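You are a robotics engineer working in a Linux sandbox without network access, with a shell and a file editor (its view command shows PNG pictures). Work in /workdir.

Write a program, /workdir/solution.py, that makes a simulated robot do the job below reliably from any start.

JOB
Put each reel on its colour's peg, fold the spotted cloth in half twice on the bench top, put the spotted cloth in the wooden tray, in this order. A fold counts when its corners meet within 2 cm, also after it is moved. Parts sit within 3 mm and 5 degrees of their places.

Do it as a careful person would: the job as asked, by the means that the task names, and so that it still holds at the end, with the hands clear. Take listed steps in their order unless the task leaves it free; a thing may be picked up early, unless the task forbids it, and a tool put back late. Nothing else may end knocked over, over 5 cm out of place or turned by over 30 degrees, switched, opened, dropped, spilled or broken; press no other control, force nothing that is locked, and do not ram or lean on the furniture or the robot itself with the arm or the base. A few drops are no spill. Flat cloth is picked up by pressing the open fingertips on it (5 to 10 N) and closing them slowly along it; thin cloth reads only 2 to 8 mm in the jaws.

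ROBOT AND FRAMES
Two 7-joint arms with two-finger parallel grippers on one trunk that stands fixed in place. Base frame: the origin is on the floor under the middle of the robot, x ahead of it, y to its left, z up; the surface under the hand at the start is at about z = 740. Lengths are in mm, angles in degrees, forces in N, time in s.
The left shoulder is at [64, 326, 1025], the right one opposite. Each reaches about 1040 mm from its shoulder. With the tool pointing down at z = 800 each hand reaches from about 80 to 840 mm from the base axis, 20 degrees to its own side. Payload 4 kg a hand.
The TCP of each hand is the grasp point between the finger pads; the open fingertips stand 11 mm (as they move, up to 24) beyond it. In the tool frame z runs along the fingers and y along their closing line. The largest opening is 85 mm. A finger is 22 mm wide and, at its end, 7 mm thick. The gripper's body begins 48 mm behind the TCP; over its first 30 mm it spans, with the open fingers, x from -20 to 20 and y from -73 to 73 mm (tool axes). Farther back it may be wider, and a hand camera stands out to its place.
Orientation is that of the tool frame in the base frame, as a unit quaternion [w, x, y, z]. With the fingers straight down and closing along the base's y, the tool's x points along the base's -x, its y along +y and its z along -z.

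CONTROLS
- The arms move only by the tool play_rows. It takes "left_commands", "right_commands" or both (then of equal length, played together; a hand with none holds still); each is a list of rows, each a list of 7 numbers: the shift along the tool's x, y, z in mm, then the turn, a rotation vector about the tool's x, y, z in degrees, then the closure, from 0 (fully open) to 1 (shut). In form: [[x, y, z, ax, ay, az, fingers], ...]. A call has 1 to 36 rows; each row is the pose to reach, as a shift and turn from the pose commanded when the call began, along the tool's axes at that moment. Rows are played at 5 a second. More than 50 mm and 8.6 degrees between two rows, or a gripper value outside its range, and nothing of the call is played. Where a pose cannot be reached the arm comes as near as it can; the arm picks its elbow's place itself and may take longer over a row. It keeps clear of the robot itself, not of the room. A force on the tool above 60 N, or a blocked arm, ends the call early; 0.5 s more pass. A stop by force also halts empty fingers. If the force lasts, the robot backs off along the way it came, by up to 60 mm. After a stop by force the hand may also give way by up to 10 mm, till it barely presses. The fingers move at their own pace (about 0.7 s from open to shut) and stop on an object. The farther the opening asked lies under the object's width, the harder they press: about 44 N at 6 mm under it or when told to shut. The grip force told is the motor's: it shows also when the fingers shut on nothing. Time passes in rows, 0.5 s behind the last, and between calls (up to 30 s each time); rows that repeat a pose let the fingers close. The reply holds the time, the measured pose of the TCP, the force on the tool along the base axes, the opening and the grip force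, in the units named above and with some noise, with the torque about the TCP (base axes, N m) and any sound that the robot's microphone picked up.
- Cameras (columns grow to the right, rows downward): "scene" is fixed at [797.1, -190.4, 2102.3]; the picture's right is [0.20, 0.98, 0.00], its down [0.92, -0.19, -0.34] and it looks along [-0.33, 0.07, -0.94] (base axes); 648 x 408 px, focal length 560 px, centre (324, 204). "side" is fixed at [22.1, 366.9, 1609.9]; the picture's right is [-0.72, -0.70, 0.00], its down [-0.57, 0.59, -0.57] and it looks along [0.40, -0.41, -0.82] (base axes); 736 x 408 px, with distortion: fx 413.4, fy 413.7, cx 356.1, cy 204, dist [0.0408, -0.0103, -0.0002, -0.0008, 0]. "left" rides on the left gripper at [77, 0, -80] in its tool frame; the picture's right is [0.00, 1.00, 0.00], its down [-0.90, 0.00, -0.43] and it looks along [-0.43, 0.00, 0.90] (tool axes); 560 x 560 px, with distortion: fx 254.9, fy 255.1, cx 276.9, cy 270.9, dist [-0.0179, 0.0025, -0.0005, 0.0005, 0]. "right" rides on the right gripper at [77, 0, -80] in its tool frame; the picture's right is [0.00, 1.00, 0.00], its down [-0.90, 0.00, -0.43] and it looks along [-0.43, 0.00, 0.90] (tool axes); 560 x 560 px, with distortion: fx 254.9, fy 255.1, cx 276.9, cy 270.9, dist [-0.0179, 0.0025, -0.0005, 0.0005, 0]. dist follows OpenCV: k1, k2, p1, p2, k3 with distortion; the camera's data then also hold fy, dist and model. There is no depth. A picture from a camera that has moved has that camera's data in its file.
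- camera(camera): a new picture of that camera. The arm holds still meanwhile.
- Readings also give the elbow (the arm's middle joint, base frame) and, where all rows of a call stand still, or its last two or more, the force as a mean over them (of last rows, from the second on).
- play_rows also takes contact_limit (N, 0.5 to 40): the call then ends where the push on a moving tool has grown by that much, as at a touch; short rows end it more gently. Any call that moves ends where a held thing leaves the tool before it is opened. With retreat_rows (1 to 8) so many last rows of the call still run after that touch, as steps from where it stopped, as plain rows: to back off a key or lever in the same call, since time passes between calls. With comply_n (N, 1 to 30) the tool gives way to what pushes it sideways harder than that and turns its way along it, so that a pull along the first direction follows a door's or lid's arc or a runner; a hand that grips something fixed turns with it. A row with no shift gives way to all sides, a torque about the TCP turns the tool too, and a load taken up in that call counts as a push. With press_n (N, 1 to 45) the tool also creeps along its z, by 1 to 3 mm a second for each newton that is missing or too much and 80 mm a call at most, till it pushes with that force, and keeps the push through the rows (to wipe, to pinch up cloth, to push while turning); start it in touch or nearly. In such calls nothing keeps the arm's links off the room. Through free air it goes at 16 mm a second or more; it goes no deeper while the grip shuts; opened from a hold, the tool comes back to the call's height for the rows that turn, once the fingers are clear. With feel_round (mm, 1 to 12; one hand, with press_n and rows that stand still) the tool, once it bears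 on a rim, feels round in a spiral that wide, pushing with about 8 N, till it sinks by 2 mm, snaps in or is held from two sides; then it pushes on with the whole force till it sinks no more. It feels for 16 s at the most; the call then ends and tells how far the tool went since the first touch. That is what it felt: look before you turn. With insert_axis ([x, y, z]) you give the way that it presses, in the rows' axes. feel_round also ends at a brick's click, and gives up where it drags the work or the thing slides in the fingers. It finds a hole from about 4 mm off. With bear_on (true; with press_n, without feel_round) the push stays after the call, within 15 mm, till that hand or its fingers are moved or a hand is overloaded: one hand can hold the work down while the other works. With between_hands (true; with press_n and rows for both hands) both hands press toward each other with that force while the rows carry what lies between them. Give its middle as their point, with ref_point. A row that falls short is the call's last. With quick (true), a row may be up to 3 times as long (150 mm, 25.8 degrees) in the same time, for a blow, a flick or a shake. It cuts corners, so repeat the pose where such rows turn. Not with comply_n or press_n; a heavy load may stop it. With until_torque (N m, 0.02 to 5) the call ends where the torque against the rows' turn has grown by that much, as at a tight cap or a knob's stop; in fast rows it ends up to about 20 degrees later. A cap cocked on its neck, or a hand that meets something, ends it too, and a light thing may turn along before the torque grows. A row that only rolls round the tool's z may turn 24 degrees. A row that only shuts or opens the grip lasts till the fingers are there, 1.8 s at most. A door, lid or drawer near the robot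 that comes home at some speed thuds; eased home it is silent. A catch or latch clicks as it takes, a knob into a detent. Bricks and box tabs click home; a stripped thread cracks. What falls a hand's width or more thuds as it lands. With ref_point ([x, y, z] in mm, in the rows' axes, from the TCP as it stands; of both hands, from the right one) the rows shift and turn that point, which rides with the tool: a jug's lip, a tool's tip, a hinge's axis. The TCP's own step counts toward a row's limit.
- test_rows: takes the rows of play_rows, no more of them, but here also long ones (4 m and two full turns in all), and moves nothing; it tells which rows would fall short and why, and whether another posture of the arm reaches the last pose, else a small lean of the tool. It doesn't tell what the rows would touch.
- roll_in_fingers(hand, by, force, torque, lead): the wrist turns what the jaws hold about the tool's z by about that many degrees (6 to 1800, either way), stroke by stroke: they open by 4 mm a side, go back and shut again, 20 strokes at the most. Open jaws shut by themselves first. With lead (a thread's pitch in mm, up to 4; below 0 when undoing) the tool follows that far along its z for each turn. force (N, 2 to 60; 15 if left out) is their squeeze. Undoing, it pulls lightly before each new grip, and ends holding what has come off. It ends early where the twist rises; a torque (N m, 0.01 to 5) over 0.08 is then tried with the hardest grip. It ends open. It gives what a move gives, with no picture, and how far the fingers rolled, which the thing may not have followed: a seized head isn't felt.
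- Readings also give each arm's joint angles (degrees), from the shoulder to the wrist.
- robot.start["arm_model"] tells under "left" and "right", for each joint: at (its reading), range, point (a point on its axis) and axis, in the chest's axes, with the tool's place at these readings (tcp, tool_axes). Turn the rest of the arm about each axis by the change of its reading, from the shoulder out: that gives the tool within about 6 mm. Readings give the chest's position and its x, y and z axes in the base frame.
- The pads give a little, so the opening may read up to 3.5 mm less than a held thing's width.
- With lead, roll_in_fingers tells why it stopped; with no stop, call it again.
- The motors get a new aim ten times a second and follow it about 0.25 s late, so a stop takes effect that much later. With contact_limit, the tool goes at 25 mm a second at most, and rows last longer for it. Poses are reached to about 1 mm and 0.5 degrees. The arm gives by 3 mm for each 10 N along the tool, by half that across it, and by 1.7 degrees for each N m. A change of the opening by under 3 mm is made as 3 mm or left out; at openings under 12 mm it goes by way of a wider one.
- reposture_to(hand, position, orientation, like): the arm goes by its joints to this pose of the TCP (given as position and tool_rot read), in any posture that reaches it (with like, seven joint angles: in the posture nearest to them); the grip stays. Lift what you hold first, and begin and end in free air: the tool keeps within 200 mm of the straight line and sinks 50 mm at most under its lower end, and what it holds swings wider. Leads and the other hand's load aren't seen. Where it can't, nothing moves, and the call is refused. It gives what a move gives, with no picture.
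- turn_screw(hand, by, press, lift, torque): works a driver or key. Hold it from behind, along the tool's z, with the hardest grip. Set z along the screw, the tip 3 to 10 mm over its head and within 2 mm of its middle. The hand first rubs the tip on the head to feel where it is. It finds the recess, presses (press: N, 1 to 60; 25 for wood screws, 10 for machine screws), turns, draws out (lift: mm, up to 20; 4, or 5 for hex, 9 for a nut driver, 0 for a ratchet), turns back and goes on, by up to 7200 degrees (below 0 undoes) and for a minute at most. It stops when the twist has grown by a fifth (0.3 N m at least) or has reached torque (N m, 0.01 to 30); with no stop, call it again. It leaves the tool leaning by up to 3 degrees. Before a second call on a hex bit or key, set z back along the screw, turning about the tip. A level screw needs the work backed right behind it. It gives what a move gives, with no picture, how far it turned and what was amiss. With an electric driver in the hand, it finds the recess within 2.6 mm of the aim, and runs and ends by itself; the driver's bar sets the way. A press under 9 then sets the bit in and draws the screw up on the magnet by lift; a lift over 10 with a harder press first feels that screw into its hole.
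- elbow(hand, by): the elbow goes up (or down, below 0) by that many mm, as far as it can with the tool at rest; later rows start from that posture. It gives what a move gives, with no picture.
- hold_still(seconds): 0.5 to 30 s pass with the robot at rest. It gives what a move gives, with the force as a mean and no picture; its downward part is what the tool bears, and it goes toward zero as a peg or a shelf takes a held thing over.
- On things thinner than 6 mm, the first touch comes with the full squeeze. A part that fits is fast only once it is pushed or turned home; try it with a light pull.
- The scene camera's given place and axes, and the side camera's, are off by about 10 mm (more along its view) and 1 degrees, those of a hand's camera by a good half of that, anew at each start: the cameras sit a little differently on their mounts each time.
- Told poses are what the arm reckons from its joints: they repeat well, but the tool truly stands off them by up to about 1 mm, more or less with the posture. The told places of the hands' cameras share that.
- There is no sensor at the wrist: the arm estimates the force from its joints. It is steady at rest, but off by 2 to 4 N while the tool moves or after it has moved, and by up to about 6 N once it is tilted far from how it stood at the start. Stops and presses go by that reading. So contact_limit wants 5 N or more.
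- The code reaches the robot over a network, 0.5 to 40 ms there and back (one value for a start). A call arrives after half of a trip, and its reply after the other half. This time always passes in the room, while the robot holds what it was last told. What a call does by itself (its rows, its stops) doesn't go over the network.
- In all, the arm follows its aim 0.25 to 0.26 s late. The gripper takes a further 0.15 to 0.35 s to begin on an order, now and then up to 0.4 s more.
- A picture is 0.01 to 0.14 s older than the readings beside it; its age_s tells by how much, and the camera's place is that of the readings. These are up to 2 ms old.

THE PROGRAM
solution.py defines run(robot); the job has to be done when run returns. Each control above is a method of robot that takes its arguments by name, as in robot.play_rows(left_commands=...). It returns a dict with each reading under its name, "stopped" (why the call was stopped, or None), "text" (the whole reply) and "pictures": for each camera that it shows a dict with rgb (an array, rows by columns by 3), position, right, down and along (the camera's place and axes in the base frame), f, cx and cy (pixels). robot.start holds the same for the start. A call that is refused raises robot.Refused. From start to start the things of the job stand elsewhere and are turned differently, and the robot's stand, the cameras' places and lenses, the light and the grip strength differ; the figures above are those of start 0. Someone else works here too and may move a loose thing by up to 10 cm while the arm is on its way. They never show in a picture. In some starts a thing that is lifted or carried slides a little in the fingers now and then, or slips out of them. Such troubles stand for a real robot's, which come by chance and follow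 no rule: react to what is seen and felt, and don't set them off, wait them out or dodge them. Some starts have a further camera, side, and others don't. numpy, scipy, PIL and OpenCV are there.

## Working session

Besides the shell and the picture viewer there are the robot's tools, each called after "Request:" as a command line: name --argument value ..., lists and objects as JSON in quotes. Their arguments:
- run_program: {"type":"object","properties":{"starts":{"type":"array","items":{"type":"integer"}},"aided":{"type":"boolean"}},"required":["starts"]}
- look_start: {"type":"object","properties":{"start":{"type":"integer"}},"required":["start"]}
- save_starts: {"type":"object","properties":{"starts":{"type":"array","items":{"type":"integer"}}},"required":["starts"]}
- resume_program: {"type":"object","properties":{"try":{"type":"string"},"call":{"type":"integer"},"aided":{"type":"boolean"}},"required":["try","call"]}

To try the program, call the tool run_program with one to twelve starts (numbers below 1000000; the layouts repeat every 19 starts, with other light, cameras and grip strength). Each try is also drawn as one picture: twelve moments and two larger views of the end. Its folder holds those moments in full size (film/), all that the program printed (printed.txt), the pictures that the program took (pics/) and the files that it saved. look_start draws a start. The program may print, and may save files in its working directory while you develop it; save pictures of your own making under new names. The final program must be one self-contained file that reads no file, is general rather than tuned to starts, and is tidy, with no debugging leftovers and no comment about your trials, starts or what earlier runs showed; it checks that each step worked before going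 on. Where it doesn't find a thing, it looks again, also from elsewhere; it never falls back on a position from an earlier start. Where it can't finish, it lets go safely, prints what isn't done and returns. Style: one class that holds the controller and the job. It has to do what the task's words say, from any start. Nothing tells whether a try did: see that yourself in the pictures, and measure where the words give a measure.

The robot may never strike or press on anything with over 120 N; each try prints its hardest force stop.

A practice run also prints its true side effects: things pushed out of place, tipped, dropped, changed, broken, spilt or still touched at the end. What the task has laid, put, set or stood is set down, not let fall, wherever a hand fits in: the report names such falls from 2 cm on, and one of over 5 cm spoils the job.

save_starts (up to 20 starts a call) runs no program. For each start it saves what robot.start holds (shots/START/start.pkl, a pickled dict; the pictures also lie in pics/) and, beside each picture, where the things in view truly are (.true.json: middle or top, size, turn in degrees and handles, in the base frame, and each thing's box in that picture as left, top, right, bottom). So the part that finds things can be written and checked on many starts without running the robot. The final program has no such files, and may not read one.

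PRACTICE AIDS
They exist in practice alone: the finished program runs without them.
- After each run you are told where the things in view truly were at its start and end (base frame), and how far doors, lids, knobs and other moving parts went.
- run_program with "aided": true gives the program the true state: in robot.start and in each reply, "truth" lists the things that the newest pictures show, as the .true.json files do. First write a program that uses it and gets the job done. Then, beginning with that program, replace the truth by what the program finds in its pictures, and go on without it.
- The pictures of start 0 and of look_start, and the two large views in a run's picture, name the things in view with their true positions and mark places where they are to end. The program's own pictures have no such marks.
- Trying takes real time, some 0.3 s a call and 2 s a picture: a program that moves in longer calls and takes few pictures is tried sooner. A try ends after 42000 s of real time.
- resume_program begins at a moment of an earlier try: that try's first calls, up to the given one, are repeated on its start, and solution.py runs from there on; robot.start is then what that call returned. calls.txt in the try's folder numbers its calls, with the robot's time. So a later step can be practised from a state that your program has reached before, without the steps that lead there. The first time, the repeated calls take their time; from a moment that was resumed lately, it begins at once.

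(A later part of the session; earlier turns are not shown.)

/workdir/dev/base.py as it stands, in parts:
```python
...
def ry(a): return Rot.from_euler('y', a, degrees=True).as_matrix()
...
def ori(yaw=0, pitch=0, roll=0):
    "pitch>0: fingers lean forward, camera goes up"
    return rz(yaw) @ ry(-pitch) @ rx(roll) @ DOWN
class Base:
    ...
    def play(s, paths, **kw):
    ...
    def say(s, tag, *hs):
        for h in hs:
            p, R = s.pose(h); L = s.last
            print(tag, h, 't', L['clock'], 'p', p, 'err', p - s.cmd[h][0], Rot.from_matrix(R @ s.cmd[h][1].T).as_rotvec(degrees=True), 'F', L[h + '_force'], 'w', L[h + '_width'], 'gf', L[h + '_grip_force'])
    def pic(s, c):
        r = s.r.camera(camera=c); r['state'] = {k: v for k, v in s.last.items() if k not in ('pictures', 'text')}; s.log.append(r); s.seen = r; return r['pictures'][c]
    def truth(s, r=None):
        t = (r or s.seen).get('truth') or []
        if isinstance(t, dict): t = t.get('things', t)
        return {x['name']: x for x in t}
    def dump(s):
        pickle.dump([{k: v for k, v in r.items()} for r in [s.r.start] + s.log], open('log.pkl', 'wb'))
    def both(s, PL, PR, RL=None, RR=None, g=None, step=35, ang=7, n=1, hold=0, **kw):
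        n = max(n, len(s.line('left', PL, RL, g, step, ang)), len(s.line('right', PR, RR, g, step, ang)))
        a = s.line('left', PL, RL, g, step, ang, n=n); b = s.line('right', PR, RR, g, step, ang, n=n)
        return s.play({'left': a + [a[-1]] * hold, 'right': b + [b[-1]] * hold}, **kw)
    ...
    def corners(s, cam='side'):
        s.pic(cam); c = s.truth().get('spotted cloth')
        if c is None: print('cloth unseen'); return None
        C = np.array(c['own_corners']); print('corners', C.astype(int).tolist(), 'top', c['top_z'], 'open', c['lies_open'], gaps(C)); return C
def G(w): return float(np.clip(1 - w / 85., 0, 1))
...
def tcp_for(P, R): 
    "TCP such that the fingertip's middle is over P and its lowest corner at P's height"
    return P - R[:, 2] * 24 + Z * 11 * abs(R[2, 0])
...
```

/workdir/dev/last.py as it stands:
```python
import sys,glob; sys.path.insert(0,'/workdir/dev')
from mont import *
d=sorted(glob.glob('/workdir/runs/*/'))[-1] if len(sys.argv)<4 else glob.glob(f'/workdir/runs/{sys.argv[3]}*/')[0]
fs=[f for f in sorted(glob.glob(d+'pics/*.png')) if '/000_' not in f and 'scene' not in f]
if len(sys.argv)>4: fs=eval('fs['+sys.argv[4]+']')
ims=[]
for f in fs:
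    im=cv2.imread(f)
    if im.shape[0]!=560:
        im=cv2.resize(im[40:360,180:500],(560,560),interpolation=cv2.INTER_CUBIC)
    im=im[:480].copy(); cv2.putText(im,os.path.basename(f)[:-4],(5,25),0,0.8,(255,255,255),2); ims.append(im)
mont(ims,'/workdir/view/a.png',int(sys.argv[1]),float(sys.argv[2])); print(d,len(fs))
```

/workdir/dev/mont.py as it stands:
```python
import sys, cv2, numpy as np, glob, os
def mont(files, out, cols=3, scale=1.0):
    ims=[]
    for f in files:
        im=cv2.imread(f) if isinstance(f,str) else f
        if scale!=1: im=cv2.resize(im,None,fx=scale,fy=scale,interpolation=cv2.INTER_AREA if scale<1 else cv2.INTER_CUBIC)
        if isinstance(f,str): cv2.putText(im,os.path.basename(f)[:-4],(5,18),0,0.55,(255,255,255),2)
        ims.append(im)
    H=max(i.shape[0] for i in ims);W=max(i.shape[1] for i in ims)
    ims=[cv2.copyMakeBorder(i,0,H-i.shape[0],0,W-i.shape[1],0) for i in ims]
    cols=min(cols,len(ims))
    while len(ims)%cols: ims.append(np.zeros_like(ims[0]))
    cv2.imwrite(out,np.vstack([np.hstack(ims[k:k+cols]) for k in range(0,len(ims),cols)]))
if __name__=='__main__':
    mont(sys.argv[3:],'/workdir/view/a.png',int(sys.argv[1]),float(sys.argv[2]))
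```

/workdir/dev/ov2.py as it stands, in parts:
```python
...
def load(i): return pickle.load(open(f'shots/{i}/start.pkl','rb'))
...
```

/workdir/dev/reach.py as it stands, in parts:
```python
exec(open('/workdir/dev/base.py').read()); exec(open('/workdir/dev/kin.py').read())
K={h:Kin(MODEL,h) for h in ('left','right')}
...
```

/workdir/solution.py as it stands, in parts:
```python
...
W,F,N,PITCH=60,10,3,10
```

View /workdir/start0/pics/000_scene.png

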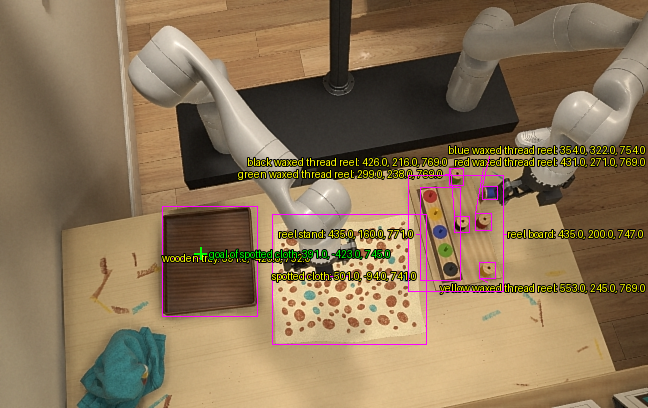

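View /workdir/start0/pics/000_right.png

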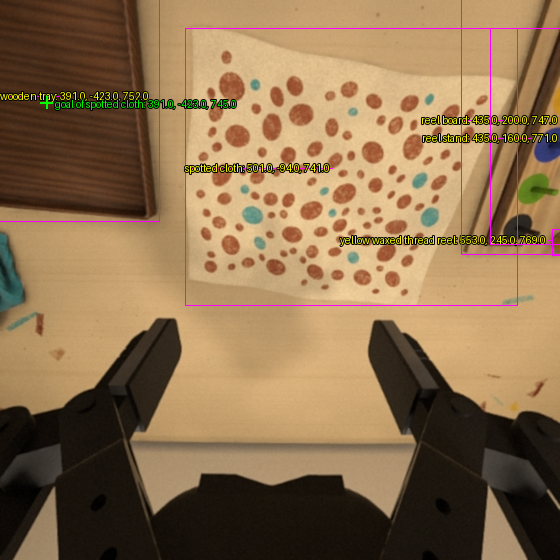

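```bash
cd /workdir; python3 -c "
import json
d=json.load(open('shots/0/pics/000_side.true.json'))
for t in (d['things'] if isinstance(d,dict) else d): print(t)
"; cat dev/e3.py; cat dev/e7.py
```

```text
{'name': 'red waxed thread reel', 'centre': [431.0, 271.0, 769.0], 'size': [30.0, 30.0, 40.0], 'yaw': -25.0, 'tilt': 0, 'foot_top_z': [749.0, 789.0], 'box': [245, 279, 263, 299]}
{'name': 'yellow waxed thread reel', 'centre': [553.0, 245.0, 769.0], 'size': [30.0, 30.0, 40.0], 'yaw': -90.0, 'tilt': 0, 'foot_top_z': [749.0, 789.0], 'box': [222, 237, 239, 257]}
{'name': 'blue waxed thread reel', 'centre': [354.0, 322.0, 754.0], 'size': [30.0, 30.0, 40.0], 'yaw': 174.0, 'tilt': 90, 'foot_top_z': [733.0, 776.0], 'box': [247, 320, 271, 344]}
{'name': 'green waxed thread reel', 'centre': [299.0, 238.0, 769.0], 'size': [30.0, 30.0, 40.0], 'yaw': -101.0, 'tilt': 0, 'foot_top_z': [749.0, 789.0], 'box': [298, 310, 315, 330]}
{'name': 'black waxed thread reel', 'centre': [426.0, 216.0, 769.0], 'size': [30.0, 30.0, 40.0], 'yaw': -104.0, 'tilt': 0, 'foot_top_z': [749.0, 789.0], 'box': [267, 263, 283, 284]}
{'name': 'spotted cloth', 'centre': [501.0, -94.0, 741.0], 'corners': [[327.0, -248.0, 741.0], [624.0, -292.0, 741.0], [667.0, 68.0, 742.0], [370.0, 112.0, 741.0]], 'top_z': 742.0, 'own_corners': [[370.0, 112.0, 741.0], [327.0, -248.0, 741.0], [624.0, -292.0, 741.0], [667.0, 68.0, 742.0]], 'lies_open': 1.0, 'box': [262, 121, 437, 264]}
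{'name': 'bench top', 'top': [635.0, -155.0, 740.0], 'size': [1260.0, 790.0], 'yaw': -90.0}
{'name': 'sewing tray', 'top': [391.0, -423.0, 745.0], 'size': [215.0, 245.0], 'yaw': -95.0}
{'name': 'reel board', 'centre': [435.0, 200.0, 747.0], 'size': [170.0, 280.0, 14.0], 'yaw': -90.0, 'tilt': 0, 'foot_top_z': [740.0, 754.0], 'box': [212, 213, 349, 342]}
{'name': 'reel stand', 'centre': [435.0, 160.0, 771.0], 'size': [40.0, 240.0, 44.0], 'yaw': -90.0, 'tilt': 0, 'foot_top_z': [749.0, 793.0], 'box': [253, 220, 335, 298]}
{'name': 'wooden tray', 'centre': [391.0, -423.0, 752.0], 'size': [225.0, 255.0, 25.0], 'yaw': -95.0, 'tilt': 0, 'foot_top_z': [740.0, 765.0], 'box': [398, 92, 519, 184]}
def tipz(pitch): return 24 * np.cos(np.radians(pitch)) + 11 * abs(np.sin(np.radians(pitch)))
def pinch(s, h, P, w):
    s.go(h, P + Z * 15, step=3, contact_limit=5)
    s.go(h, n=3, press_n=7); s.say('press', h)
    s.go(h, g=1, n=10, hold=3, press_n=7); s.say('shut', h); s.pic(h)
def run(robot):
    s = Base(robot)
    C = np.array(s.truth()['spotted cloth']['own_corners'])
    nl, nr, fr, fl = C
    N = flat(nl + nr) / 2 + Z * 740; F = flat(fl + fr) / 2 + Z * 740
    u = unit(F - N); v = np.cross(Z, u); yaw = ang(u)
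    PL = N + u * 14; PR = F - u * 14
    s.jump('right', PR + Z * 200, ori(yaw)); s.jump('left', PL + Z * 200, ori(yaw))
    s.both(PL + Z * 35, PR + Z * 35, g=G(36), hold=2)
    s.pic('left'); s.pic('right')
    pinch(s, 'left', PL, 36); pinch(s, 'right', PR, 36)
    s.both(PL + Z * 200, PR + Z * 200, step=15, hold=3); s.corners(); s.pic('left'); s.pic('right'); s.say('up', 'left', 'right')
    c = (PL + PR) / 2; d = np.linalg.norm(PL - PR) / 2; X = np.array([1., 0, 0]); Y = np.array([0, 1., 0])
    a = c + Y * 110
    s.both(a - X * d + Z * 200, a + X * d + Z * 200, ori(0), ori(0), step=15, hold=3); s.corners()
    a = c - Y * 90
    s.both(a - X * d + Z * 28, a + X * d + Z * 28, ori(0, 0, 30), ori(0, 0, 30), step=12, hold=1); s.corners(); s.pic('left'); s.pic('right'); s.say('laid', 'left', 'right')
    s.both(None, None, g=G(16), n=3, hold=2)
    s.both(a - X * d + Z * 70 - Y * 25, a + X * d + Z * 70 - Y * 25, step=12)
    s.both(a - X * d + Z * 150 + Y * 90, a + X * d + Z * 150 + Y * 90, ori(0), ori(0), g=0); s.pic('left'); s.pic('right'); print(gaps(s.corners()))
    s.dump()
def run(robot):
    s = Base(robot); X = np.array([1., 0, 0]); Y = np.array([0, 1., 0])
    C0 = s.corners('scene')
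    s.go('right', [620, -420, 900])
    R = ori(270, 0)
    def rep(tag):
        nonlocal C0
        s.pic('scene'); C = np.array(s.truth()['spotted cloth']['own_corners']); print(tag, (C - C0).astype(int).tolist(), s.last['left_width'], s.last['left_force'], s.last['clock']); C0 = C
    for f in (4, 10):
        T = np.array([500, C0[:, 1].mean() - 15, 767.])
        s.go('left', T + Z * 15, R, g=G(30), hold=1); s.go('left', T - Z * 8, step=4, contact_limit=5); s.go('left', n=2, press_n=f)
        s.go('left', s.cmd['left'][0] + Y * 20, step=5, press_n=f); rep(f'drag {f}')
        s.go('left', s.cmd['left'][0] + Z * 20)
    for f, W in ((7, 30), (14, 30)):
        T = np.array([C0[:, 0].mean(), C0[:, 1].mean() - 15, 767.])
        s.go('left', T + Z * 15, R, g=G(W), hold=1); s.go('left', T - Z * 8, step=4, contact_limit=5); s.go('left', n=2, press_n=f); rep('down')
        s.go('left', g=1, n=3, hold=1, press_n=f); rep(f'pinch {f}'); s.pic('left')
        s.go('left', g=G(W), n=3, hold=1, press_n=f); rep('open')
        s.go('left', s.cmd['left'][0] + Z * 20); rep('up')
    s.dump()
```

```bash
cd /workdir; cat > dev/e9.py <<'EOF'
def ext(w): return np.interp(w, [0, 10, 20, 30, 40, 50, 60, 70, 85], [24, 23.9, 23.6, 23.0, 22.1, 20.7, 18.9, 16.4, 11])
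def run(robot):
    s = Base(robot); X = np.array([1., 0, 0]); Y = np.array([0, 1., 0])
    C0 = s.corners('scene')
    def rep(tag):
        s.pic('scene'); C = np.array(s.truth()['spotted cloth']['own_corners']); L = s.last; print(tag, (C - C0).astype(int).tolist(), 'gather top/bot', (C - C0)[0, 0] - (C - C0)[3, 0], (C - C0)[1, 0] - (C - C0)[2, 0], L['left_width'], L['right_width'], L['left_force'][2], L['right_force'][2], L['left_position'][2], L['right_position'][2], L['clock'], L['stopped']); return C
    RL, RR = ori(270, PITCH), ori(-270, PITCH)
    x = C0[:, 0].mean()
    A = np.array([x, C0[:, 1].mean() - 20, 740]); B = np.array([x, -262 + 22, 740])
    TL, TR = tcp_for(A, RL) - Z * (24 - ext(W)), tcp_for(B, RR) - Z * (24 - ext(W))
    s.both(TL + Z * 22, TR + Z * 22, RL, RR, g=G(W), hold=1)
    s.both(TL + Z * 5, TR + Z * 5, step=6)
    s.both(None, None, n=6, press_n=F); rep('down')
    s.both(None, None, g=G(W2), n=6, press_n=F); rep('ridge'); s.pic('left'); s.pic('right')
    TL, TR = tcp_for(A, RL), tcp_for(B, RR)
    s.both(TL + Z * UP, TR + Z * UP, n=2, hold=1); rep('eased'); s.pic('left')
    s.both(None, None, g=1, n=4, hold=2); rep('shut')
    s.pic('left'); s.pic('right')
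    s.both(TL + Z * 165, TR + Z * 165, g=1, step=15, hold=3); s.corners('scene'); s.pic('left'); s.pic('right'); s.pic('side'); s.say('up', 'left', 'right')
    s.dump()
EOF
(cat dev/base.py dev/kin.py; echo "PITCH=8; W=75; W2=36; F=8; UP=9"; cat dev/e9.py) > solution.py
```

```text
(no output)
```

Request:
resume_program --try "runs/011_start0" --call 27 --aided true

```text
start 0: the program ran to its end; ended at 109 s after 21 calls; force stops 0; side effects: cover cloth is still touched; picture: runs/015_start0/film.png
truly, at the start (base frame, mm): red waxed thread reel middle [431.0, 271.0, 769.0], turned -25.0 degrees; yellow waxed thread reel middle [553.0, 245.0, 769.0], turned -90.0 degrees; blue waxed thread reel middle [354.0, 322.0, 754.0], turned 174.0 degrees; green waxed thread reel middle [299.0, 238.0, 769.0], turned -101.0 degrees; black waxed thread reel middle [426.0, 216.0, 769.0], turned -104.0 degrees; spotted cloth middle [501.0, -94.0, 741.0], its own corners [[370.0, 112.0, 741.0], [327.0, -248.0, 741.0], [624.0, -292.0, 741.0], [667.0, 68.0, 742.0]], 100% lying open; bench top top [635.0, -155.0, 740.0], turned -90.0 degrees; sewing tray top [391.0, -423.0, 745.0], turned -95.0 degrees; reel board middle [435.0, 200.0, 747.0], turned -90.0 degrees; reel stand middle [435.0, 160.0, 771.0], turned -90.0 degrees; wooden tray middle [391.0, -423.0, 752.0], turned -95.0 degrees
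truly, at the end (base frame, mm): red waxed thread reel middle [431.0, 271.0, 769.0], turned -25.0 degrees; yellow waxed thread reel middle [553.0, 245.0, 769.0], turned -90.0 degrees; blue waxed thread reel middle [354.0, 322.0, 754.0], turned 174.0 degrees; green waxed thread reel middle [299.0, 238.0, 769.0], turned -101.0 degrees; black waxed thread reel middle [426.0, 216.0, 769.0], turned -104.0 degrees; spotted cloth middle [495.0, -177.0, 853.0], its own corners [[489.0, -78.0, 790.0], [504.0, -99.0, 782.0], [509.0, -95.0, 774.0], [513.0, -99.0, 792.0]], 8% lying open; bench top top [635.0, -155.0, 740.0], turned -90.0 degrees; sewing tray top [391.0, -423.0, 745.0], turned -95.0 degrees; wooden tray middle [391.0, -423.0, 752.0], turned -95.0 degrees; reel stand middle [435.0, 160.0, 771.0], turned -90.0 degrees; reel board middle [435.0, 200.0, 747.0], turned -90.0 degrees
corners [[342, -84, 743], [350, -90, 741], [650, -87, 741], [643, -87, 744]] top 753.0 open 0.53 [ 10. 308. 300. 301. 293.   8.]
down [[3, 0, 0], [2, -1, 0], [0, -4, 0], [-1, -4, 0]] gather top/bot 4.0 2.0 76.0 75.6 7.7 8.8 757.8 756.8 90.7 None
ridge [[27, 1, -1], [27, 1, 0], [-19, -7, 0], [-19, -6, 0]] gather top/bot 46.0 46.0 33.5 33.5 10.8 9.6 766.4 765.9 92.8 None
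STOP stopped in row 3 (right hand): the held thing left the tool; the comma
eased [[24, 1, -1], [25, 0, 0], [-20, -5, 0], [-21, -5, 0]] gather top/bot 45.0 45.0 33.2 33.2 0.3 -1.4 767.0 769.9 93.9 stopped in row 3 (right hand): the held thing left the tool; the commanded pose is now the measured one
shut [[40, 5, -1], [31, -1, 0], [-30, -6, 0], [-31, -5, 0]] gather top/bot 71.0 61.0 3.6 8.0 2.4 0.8 767.9 770.1 105.8 None
corners [[490, -78, 790], [506, -99, 782], [510, -95, 774], [515, -100, 792]] top 934.0 open 0.08 [28. 31. 10. 33. 13. 19.]
up left t 109.2 p [ 496.5 -104.7  929.6] err [ 0.2 -1.  -0.7] [0.5 0.1 0.2] F [0.0, 0.2, -1.2] w 3.6 gf 37.7
up right t 109.2 p [ 495.9 -244.2  930. ] err [-0.4 -0.9 -0.3] [ 0.2 -0.2 -0. ] F [1.0, -0.3, -1.9] w 8.0 gf 27.9
```

```bash
cd /workdir; python3 dev/last.py 4 0.7; cat runs/015_start0/calls.txt | tail -22 | cut -c1-220
```

```text
/workdir/runs/015_start0/ 8
27 86.4 s play_rows
28 86.4 s camera
29 87.9 s play_rows
30 89.0 s play_rows
31 90.7 s play_rows
32 90.7 s camera
33 92.8 s play_rows
34 92.8 s camera
35 92.8 s camera
36 92.8 s camera
37 93.9 s play_rows
38 93.9 s camera
39 93.9 s camera
40 105.8 s play_rows
41 105.8 s camera
42 105.8 s camera
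43 105.9 s camera
44 109.2 s play_rows
45 109.2 s camera
46 109.2 s camera
47 109.2 s camera
48 109.2 s camera
```

View /workdir/view/a.png

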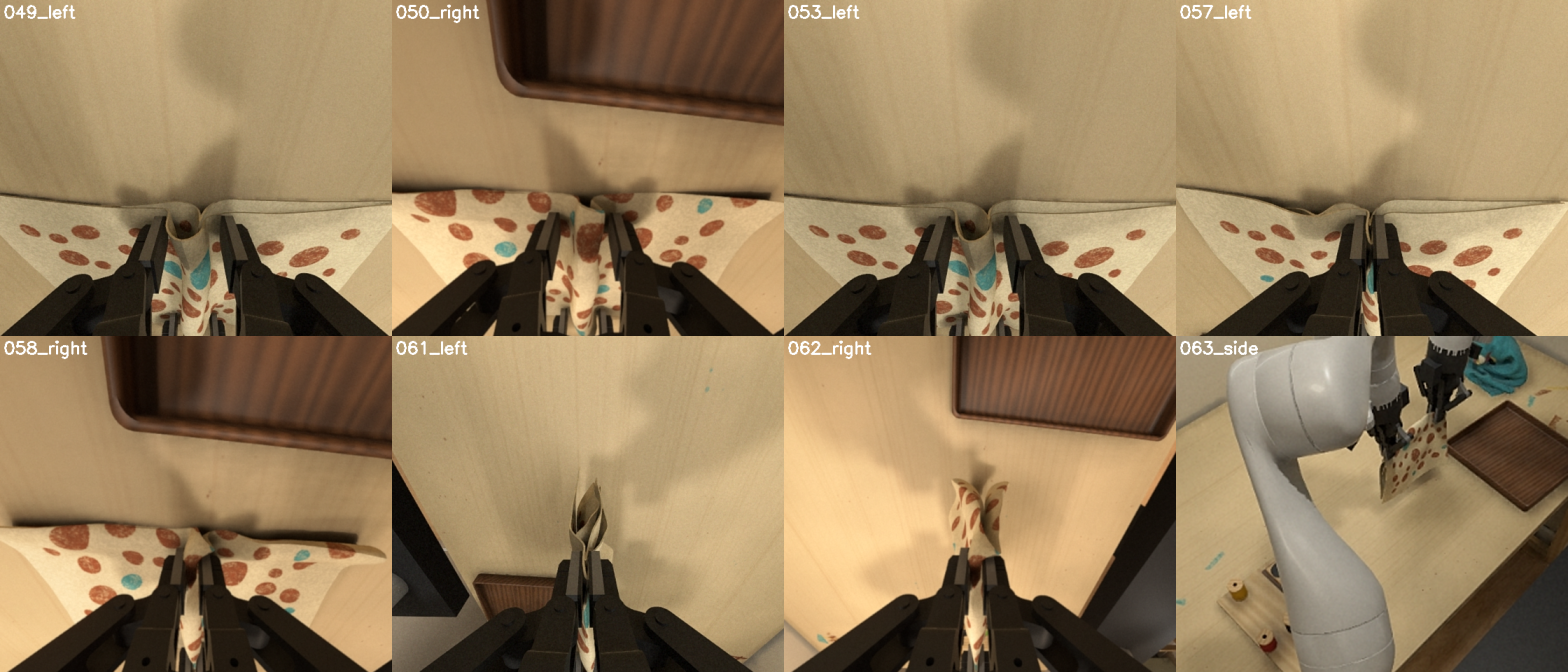

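```bash
cd /workdir; cat > dev/e10.py <<'EOF'
def run(robot):
    s = Base(robot); X = np.array([1., 0, 0]); Y = np.array([0, 1., 0])
    RL, RR = ori(270, 8), ori(-270, 8)
    tL, tR = [s.cmd[h][0] + s.cmd[h][1][:, 2] * 24 for h in ('left', 'right')]
    tL[2] = tR[2] = 740; tL[1] += 40; tR[1] += 40
    def pose(t, R, x, z, roll):
        Q = ry(roll) @ R
        return (t + X * x + Z * z - Q[:, 2] * 24, Q, 1)
    def path(pts): s.play({'left': [pose(tL, RL, *p) for p in pts], 'right': [pose(tR, RR, *p) for p in pts]})
    def to(*p):
        a, b = pose(tL, RL, *p), pose(tR, RR, *p); s.both(a[0], b[0], a[1], b[1], step=25, hold=3)
    for k, (sg, roll) in enumerate(((-1, 0), (1, 40), (-1, 40))):
        to(-sg * 150, 160, 0); s.corners('scene')
        d = np.arange(15, 301, 15)
        path([(sg * (a - 150), np.interp(a, [0, 15, 160, 200, 300], [160, 138, 118, 98, 14 if roll else 8]), sg * roll * min(1, a / 200)) for a in d])
        print('laid', sg, roll); s.corners('scene'); s.pic('left'); s.pic('right')
    s.both(None, None, g=G(22), n=1, hold=1)
    a, b = pose(tL, RL, -150 - 30, 45, -40), pose(tR, RR, -150 - 30, 45, -40); s.both(a[0], b[0], step=10)
    if s.last['stopped']: s.both(a[0], b[0], step=10)
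    a, b = pose(tL, RL, -80, 120, 0), pose(tR, RR, -80, 120, 0); s.both(a[0], b[0], a[1], b[1], g=0)
    s.corners('scene'); s.pic('left'); s.pic('right')
    s.dump()
EOF
(cat dev/base.py dev/kin.py; cat dev/e10.py) > solution.py
```

```text
(no output)
```

Request:
resume_program --try "runs/015_start0" --call 44 --aided true

```text
start 0: the program ran to its end; ended at 132 s after 24 calls; force stops 0; side effects: none; picture: runs/016_start0/film.png
truly, at the start (base frame, mm): red waxed thread reel middle [431.0, 271.0, 769.0], turned -25.0 degrees; yellow waxed thread reel middle [553.0, 245.0, 769.0], turned -90.0 degrees; blue waxed thread reel middle [354.0, 322.0, 754.0], turned 174.0 degrees; green waxed thread reel middle [299.0, 238.0, 769.0], turned -101.0 degrees; black waxed thread reel middle [426.0, 216.0, 769.0], turned -104.0 degrees; spotted cloth middle [501.0, -94.0, 741.0], its own corners [[370.0, 112.0, 741.0], [327.0, -248.0, 741.0], [624.0, -292.0, 741.0], [667.0, 68.0, 742.0]], 100% lying open; bench top top [635.0, -155.0, 740.0], turned -90.0 degrees; sewing tray top [391.0, -423.0, 745.0], turned -95.0 degrees; reel board middle [435.0, 200.0, 747.0], turned -90.0 degrees; reel stand middle [435.0, 160.0, 771.0], turned -90.0 degrees; wooden tray middle [391.0, -423.0, 752.0], turned -95.0 degrees
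truly, at the end (base frame, mm): red waxed thread reel middle [431.0, 271.0, 769.0], turned -25.0 degrees; yellow waxed thread reel middle [553.0, 245.0, 769.0], turned -90.0 degrees; blue waxed thread reel middle [354.0, 322.0, 754.0], turned 174.0 degrees; green waxed thread reel middle [299.0, 238.0, 769.0], turned -101.0 degrees; black waxed thread reel middle [426.0, 216.0, 769.0], turned -104.0 degrees; spotted cloth middle [444.0, -138.0, 744.0], its own corners [[493.0, -37.0, 741.0], [514.0, -55.0, 741.0], [522.0, -51.0, 742.0], [503.0, -47.0, 747.0]], 28% lying open; bench top top [635.0, -155.0, 740.0], turned -90.0 degrees; sewing tray top [391.0, -423.0, 745.0], turned -95.0 degrees; wooden tray middle [391.0, -423.0, 752.0], turned -95.0 degrees; reel stand middle [435.0, 160.0, 771.0], turned -90.0 degrees; reel board middle [435.0, 200.0, 747.0], turned -90.0 degrees
corners [[630, -37, 785], [665, -60, 777], [669, -56, 769], [673, -60, 788]] top 928.0 open 0.09 [43. 46. 10. 49. 14. 20.]
laid -1 0
corners [[437, -37, 741], [460, -58, 741], [472, -54, 741], [456, -52, 746]] top 778.0 open 0.24 [31. 39. 13. 25.  9. 17.]
corners [[345, -39, 785], [366, -58, 777], [368, -57, 769], [373, -60, 788]] top 928.0 open 0.08 [29. 33.  8. 35. 13. 20.]
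SHORT left 169 7 ['left hand out of reach, approached as far as the arm can: row 12 (row 12: joint 6 at its end (1 is at the shoulder); short by 15.0 mm and 3.0 degrees)']
SHORT right 154 4 ['left hand out of reach, approached as far as the arm can: row 12 (row 12: joint 6 at its end (1 is at the shoulder); short by 15.0 mm and 3.0 degrees)']
laid 1 40
corners [[475, -36, 749], [468, -53, 744], [463, -53, 741], [516, -57, 741]] top 877.0 open 0.14 [19. 22.  6. 47. 48. 53.]
corners [[640, -38, 784], [660, -59, 772], [663, -56, 766], [668, -57, 788]] top 928.0 open 0.08 [31. 34.  7. 34. 18. 23.]
SHORT left 136 1 ['right hand out of reach, approached as far as the arm can: row 13 (row 13: joint 4 at its end (1 is at the shoulder); short by 17.0 mm and 3.0 degrees']
SHORT right 154 4 ['right hand out of reach, approached as far as the arm can: row 13 (row 13: joint 4 at its end (1 is at the shoulder); short by 17.0 mm and 3.0 degrees']
laid -1 40
corners [[492, -40, 741], [514, -56, 741], [522, -53, 742], [503, -53, 747]] top 870.0 open 0.17 [27. 33.  9. 18. 13. 20.]
SHORT left 138 0 ['right hand out of reach, approached as far as the arm can: row 1 (row 1: joint 4 at its end (1 is at the shoulder); short by 8.0 mm and 0.0 degrees)']
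SHORT right 161 0 ['right hand out of reach, approached as far as the arm can: row 1 (row 1: joint 4 at its end (1 is at the shoulder); short by 8.0 mm and 0.0 degrees)']
corners [[493, -37, 741], [514, -55, 741], [522, -51, 742], [503, -47, 747]] top 763.0 open 0.28 [28. 32.  9. 15. 15. 20.]
```

```bash
cd /workdir; python3 dev/last.py 4 0.7
```

```text
/workdir/runs/016_start0/ 8
```

View /workdir/view/a.png

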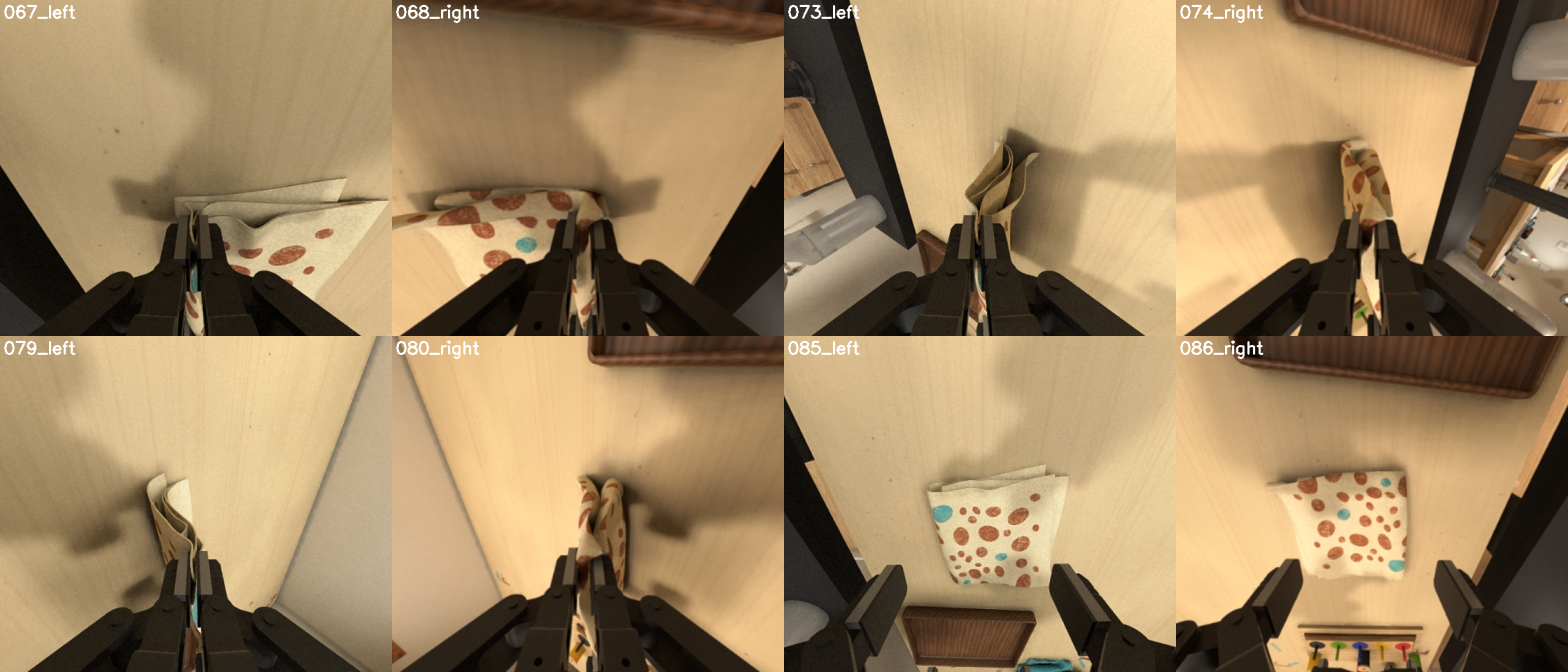

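```bash
cd /workdir; cat > dev/e9.py <<'EOF'
def ext(w): return np.interp(w, [0, 10, 20, 30, 40, 50, 60, 70, 85], [24, 23.9, 23.6, 23.0, 22.1, 20.7, 18.9, 16.4, 11])
def run(robot):
    s = Base(robot); X = np.array([1., 0, 0]); Y = np.array([0, 1., 0])
    C0 = s.corners('scene')
    def rep(tag):
        s.pic('scene'); C = np.array(s.truth()['spotted cloth']['own_corners']); L = s.last; print(tag, (C - C0).astype(int).tolist(), 'gather top/bot', (C - C0)[0, 0] - (C - C0)[3, 0], (C - C0)[1, 0] - (C - C0)[2, 0], L['left_width'], L['right_width'], L['left_force'][2], L['right_force'][2], L['left_position'][2], L['right_position'][2], L['clock']); return C
    def both(*a, **k):
        for i in range(3):
            s.both(*a, **k)
            if not s.last['stopped']: break
    RL, RR = ori(270, PITCH), ori(-270, PITCH)
    x = C0[:, 0].mean()
    A = np.array([x, C0[:, 1].mean() - IN, 740]); B = np.array([x, -262 + 22, 740])
    TL, TR = tcp_for(A, RL) - Z * (24 - ext(W)), tcp_for(B, RR) - Z * (24 - ext(W))
    s.both(TL + Z * 22, TR + Z * 22, RL, RR, g=G(W), hold=1)
    s.both(TL + Z * 5, TR + Z * 5, step=6)
    s.both(None, None, n=6, press_n=F); rep('down')
    s.both(None, None, g=G(W2), n=6, press_n=F); rep('ridge'); s.pic('left')
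    TL, TR = tcp_for(A, RL), tcp_for(B, RR)
    both(TL + Z * UP, TR + Z * UP, n=2, hold=1); rep('eased'); s.pic('left')
    both(TL + Z * (UP + 1), TR + Z * (UP + 1), g=1, n=6); both(None, None, g=1); rep('shut')
    s.pic('left'); s.pic('right')
    H = 150 + UP / 2
    s.both(TL + Z * H, TR + Z * H, g=1, step=15, hold=3); s.corners('scene'); s.pic('left')
    TL = TL + Y * 40; TR = TR + Y * 40
    s.both(TL + Z * H + X * 150, TR + Z * H + X * 150, step=25, hold=3)
    p = [(150 - a, np.interp(a, [0, 15, 160, 200, 300], [H, 140 + UP / 2, 120 + UP / 2, 100, 8])) for a in np.arange(15, 301, 15)]
    s.play({'left': [(TL + X * a + Z * b, RL, 1) for a, b in p], 'right': [(TR + X * a + Z * b, RR, 1) for a, b in p]}); C = s.corners('scene'); s.pic('left')
    print('delta', C[1, 0] + C[2, 0] - C[0, 0] - C[3, 0])
    both(None, None, g=G(22), n=1, hold=1)
    both(TL - X * 175 + Z * 45, TR - X * 175 + Z * 45, step=10)
    both(TL - X * 80 + Z * 120, TR - X * 80 + Z * 120, g=0); C = s.corners('scene'); s.pic('left'); s.pic('right')
    print('delta', C[1, 0] + C[2, 0] - C[0, 0] - C[3, 0])
    s.dump()
EOF
(cat dev/base.py dev/kin.py; echo "PITCH=8; W=75; W2=36; F=8; UP=15; IN=18"; cat dev/e9.py) > solution.py
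```

```text
(no output)
```

Request:
resume_program --try "runs/011_start0" --call 27 --aided true

```text
start 0: the program ran to its end; ended at 119 s after 30 calls; force stops 0; side effects: none; picture: runs/017_start0/film.png
truly, at the start (base frame, mm): red waxed thread reel middle [431.0, 271.0, 769.0], turned -25.0 degrees; yellow waxed thread reel middle [553.0, 245.0, 769.0], turned -90.0 degrees; blue waxed thread reel middle [354.0, 322.0, 754.0], turned 174.0 degrees; green waxed thread reel middle [299.0, 238.0, 769.0], turned -101.0 degrees; black waxed thread reel middle [426.0, 216.0, 769.0], turned -104.0 degrees; spotted cloth middle [501.0, -94.0, 741.0], its own corners [[370.0, 112.0, 741.0], [327.0, -248.0, 741.0], [624.0, -292.0, 741.0], [667.0, 68.0, 742.0]], 100% lying open; bench top top [635.0, -155.0, 740.0], turned -90.0 degrees; sewing tray top [391.0, -423.0, 745.0], turned -95.0 degrees; reel board middle [435.0, 200.0, 747.0], turned -90.0 degrees; reel stand middle [435.0, 160.0, 771.0], turned -90.0 degrees; wooden tray middle [391.0, -423.0, 752.0], turned -95.0 degrees
truly, at the end (base frame, mm): red waxed thread reel middle [431.0, 271.0, 769.0], turned -25.0 degrees; yellow waxed thread reel middle [553.0, 245.0, 769.0], turned -90.0 degrees; blue waxed thread reel middle [354.0, 322.0, 754.0], turned 174.0 degrees; green waxed thread reel middle [299.0, 238.0, 769.0], turned -101.0 degrees; black waxed thread reel middle [426.0, 216.0, 769.0], turned -104.0 degrees; spotted cloth middle [403.0, -138.0, 745.0], its own corners [[461.0, -39.0, 741.0], [477.0, -58.0, 741.0], [483.0, -53.0, 742.0], [467.0, -50.0, 747.0]], 28% lying open; bench top top [635.0, -155.0, 740.0], turned -90.0 degrees; sewing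 tray top [391.0, -423.0, 745.0], turned -95.0 degrees; reel stand middle [435.0, 160.0, 771.0], turned -90.0 degrees; wooden tray middle [391.0, -423.0, 752.0], turned -95.0 degrees; reel board middle [435.0, 200.0, 747.0], turned -90.0 degrees
corners [[342, -84, 743], [350, -90, 741], [650, -87, 741], [643, -87, 744]] top 753.0 open 0.53 [ 10. 308. 300. 301. 293.   8.]
down [[3, 0, 0], [2, -1, 0], [0, -4, 0], [0, -4, 0]] gather top/bot 3.0 2.0 76.0 75.6 7.7 8.2 757.2 757.0 90.7
ridge [[26, 1, -1], [26, 1, 0], [-19, -7, 0], [-19, -6, 0]] gather top/bot 45.0 45.0 34.4 34.0 10.8 9.6 766.1 765.8 92.8
STOP stopped in row 3 (right hand): the held thing left the tool; the comma
eased [[23, 1, -1], [24, 0, 0], [-20, -5, 0], [-21, -4, 0]] gather top/bot 44.0 44.0 36.9 36.4 -1.4 -1.5 780.3 780.1 94.8
shut [[33, 4, -1], [24, -1, 0], [-24, -5, 0], [-31, -1, 0]] gather top/bot 64.0 48.0 3.6 2.4 -1.3 -0.3 780.5 780.9 103.3
corners [[500, -83, 768], [501, -99, 761], [506, -99, 759], [510, -95, 776]] top 917.0 open 0.09 [17. 19.  5. 18. 18. 18.]
corners [[460, -39, 741], [477, -58, 741], [483, -54, 742], [467, -50, 747]] top 772.0 open 0.25 [25. 27.  7. 14. 14. 17.]
delta 33.0
corners [[461, -39, 741], [477, -58, 741], [483, -53, 742], [467, -50, 747]] top 760.0 open 0.28 [25. 26.  8. 14. 14. 17.]
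delta 32.0
```

```bash
cd /workdir; cat > dev/zoom.py <<'EOF'
import sys,glob; sys.path.insert(0,'/workdir/dev')
from mont import *
d=sorted(glob.glob('/workdir/runs/*/'))[-1]
fs=[f for f in sorted(glob.glob(d+'pics/*.png')) if '/000_' not in f and 'scene' not in f and 'side' not in f]
ims=[]
for f in fs:
    im=cv2.imread(f)[200:440,140:420]; im=cv2.resize(im,None,fx=1.4,fy=1.4,interpolation=cv2.INTER_CUBIC); cv2.putText(im,os.path.basename(f)[:-4],(5,20),0,0.6,(255,255,255),2); ims.append(im)
mont(ims,'/workdir/view/a.png',4,1.0)
EOF
python3 dev/zoom.py
```

```text
(no output)
```

View /workdir/view/a.png

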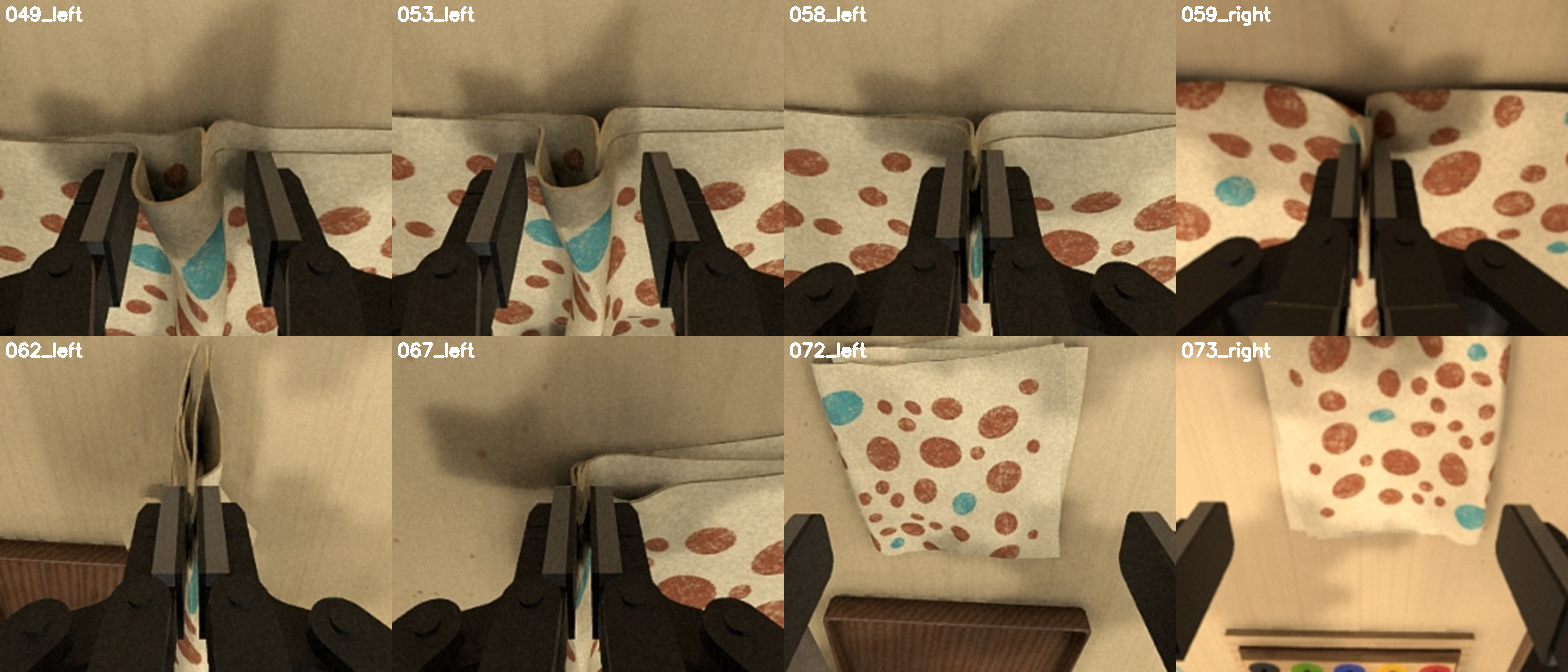

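```bash
cd /workdir; python3 - <<'EOF'
s=open('dev/e9.py').read()
old=s[s.index("    s.both(TL + Z * 5, TR + Z * 5, step=6)"):s.index("    TL, TR = tcp_for(A, RL), tcp_for(B, RR)\n    both(")]
new='''    for k in range(REP):
        if k: both(TL + Z * 18, TR + Z * 18, n=2); both(None, None, g=G(W))
        s.both(TL + Z * 4, TR + Z * 4, step=6)
        s.both(None, None, n=6, press_n=F)
        s.both(None, None, g=G(W2), n=6, press_n=F); rep('ridge'); s.pic('left')
'''
s=s.replace(old,new).replace("-262 + 22","-262 + 14").replace("H = 150 + UP / 2","H = 155").replace("140 + UP / 2, 120 + UP / 2","144, 124")
open('dev/e9.py','w').write(s)
EOF
(cat dev/base.py dev/kin.py; echo "PITCH=8; W=78; W2=40; F=8; UP=32; IN=18; REP=2"; cat dev/e9.py) > solution.py
```

```text
(no output)
```

Request:
resume_program --try "runs/011_start0" --call 27 --aided true

```text
start 0: the program ran to its end; ended at 129 s after 37 calls; force stops 0; side effects: none; picture: runs/018_start0/film.png
truly, at the start (base frame, mm): red waxed thread reel middle [431.0, 271.0, 769.0], turned -25.0 degrees; yellow waxed thread reel middle [553.0, 245.0, 769.0], turned -90.0 degrees; blue waxed thread reel middle [354.0, 322.0, 754.0], turned 174.0 degrees; green waxed thread reel middle [299.0, 238.0, 769.0], turned -101.0 degrees; black waxed thread reel middle [426.0, 216.0, 769.0], turned -104.0 degrees; spotted cloth middle [501.0, -94.0, 741.0], its own corners [[370.0, 112.0, 741.0], [327.0, -248.0, 741.0], [624.0, -292.0, 741.0], [667.0, 68.0, 742.0]], 100% lying open; bench top top [635.0, -155.0, 740.0], turned -90.0 degrees; sewing tray top [391.0, -423.0, 745.0], turned -95.0 degrees; reel board middle [435.0, 200.0, 747.0], turned -90.0 degrees; reel stand middle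 [435.0, 160.0, 771.0], turned -90.0 degrees; wooden tray middle [391.0, -423.0, 752.0], turned -95.0 degrees
truly, at the end (base frame, mm): red waxed thread reel middle [431.0, 271.0, 769.0], turned -25.0 degrees; yellow waxed thread reel middle [553.0, 245.0, 769.0], turned -90.0 degrees; blue waxed thread reel middle [354.0, 322.0, 754.0], turned 174.0 degrees; green waxed thread reel middle [299.0, 238.0, 769.0], turned -101.0 degrees; black waxed thread reel middle [426.0, 216.0, 769.0], turned -104.0 degrees; spotted cloth middle [407.0, -133.0, 744.0], its own corners [[467.0, -57.0, 741.0], [479.0, -73.0, 741.0], [476.0, -25.0, 741.0], [462.0, -25.0, 743.0]], 30% lying open; bench top top [635.0, -155.0, 740.0], turned -90.0 degrees; sewing tray top [391.0, -423.0, 745.0], turned -95.0 degrees; wooden tray middle [391.0, -423.0, 752.0], turned -95.0 degrees; reel stand middle [435.0, 160.0, 771.0], turned -90.0 degrees; reel board middle [435.0, 200.0, 747.0], turned -90.0 degrees
corners [[342, -84, 743], [350, -90, 741], [650, -87, 741], [643, -87, 744]] top 753.0 open 0.53 [ 10. 308. 300. 301. 293.   8.]
ridge [[23, -1, -1], [22, -1, 0], [-18, -2, 0], [-19, -2, 0]] gather top/bot 42.0 40.0 38.8 38.4 10.6 10.3 765.9 765.0 93.3
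STOP stopped in row 2 (right hand): the held thing left the tool; the comma
ridge [[43, -1, 0], [42, -2, 0], [-40, -2, 0], [-41, -2, 0]] gather top/bot 84.0 82.0 37.2 38.4 8.8 9.8 766.1 764.9 103.8
STOP stopped in row 3 (left hand): the held thing left the tool; the comman
eased [[42, -1, -1], [42, -1, 0], [-40, 2, 0], [-41, 2, 0]] gather top/bot 83.0 82.0 40.4 40.8 0.1 -1.3 797.1 797.3 105.8
shut [[41, -4, -1], [41, -5, 0], [-39, 2, 0], [-40, 2, 0]] gather top/bot 81.0 80.0 6.8 7.6 0.2 -0.8 798.4 798.5 113.8
corners [[494, -102, 759], [503, -116, 754], [506, -72, 758], [509, -76, 771]] top 910.0 open 0.11 [17. 32. 44. 32. 44. 14.]
corners [[467, -58, 741], [479, -73, 741], [475, -25, 741], [461, -26, 743]] top 767.0 open 0.29 [19. 34. 48. 33. 50. 14.]
delta 26.0
corners [[467, -57, 741], [479, -73, 741], [476, -25, 741], [462, -25, 743]] top 765.0 open 0.3 [20. 33. 48. 32. 51. 14.]
delta 26.0
```

```bash
cd /workdir; sed -i 's/\[200:440,140:420\]/[220:460,140:420]/; s/,4,1.0)/,5,0.8)/' dev/zoom.py; python3 dev/zoom.py
```

```text
(no output)
```

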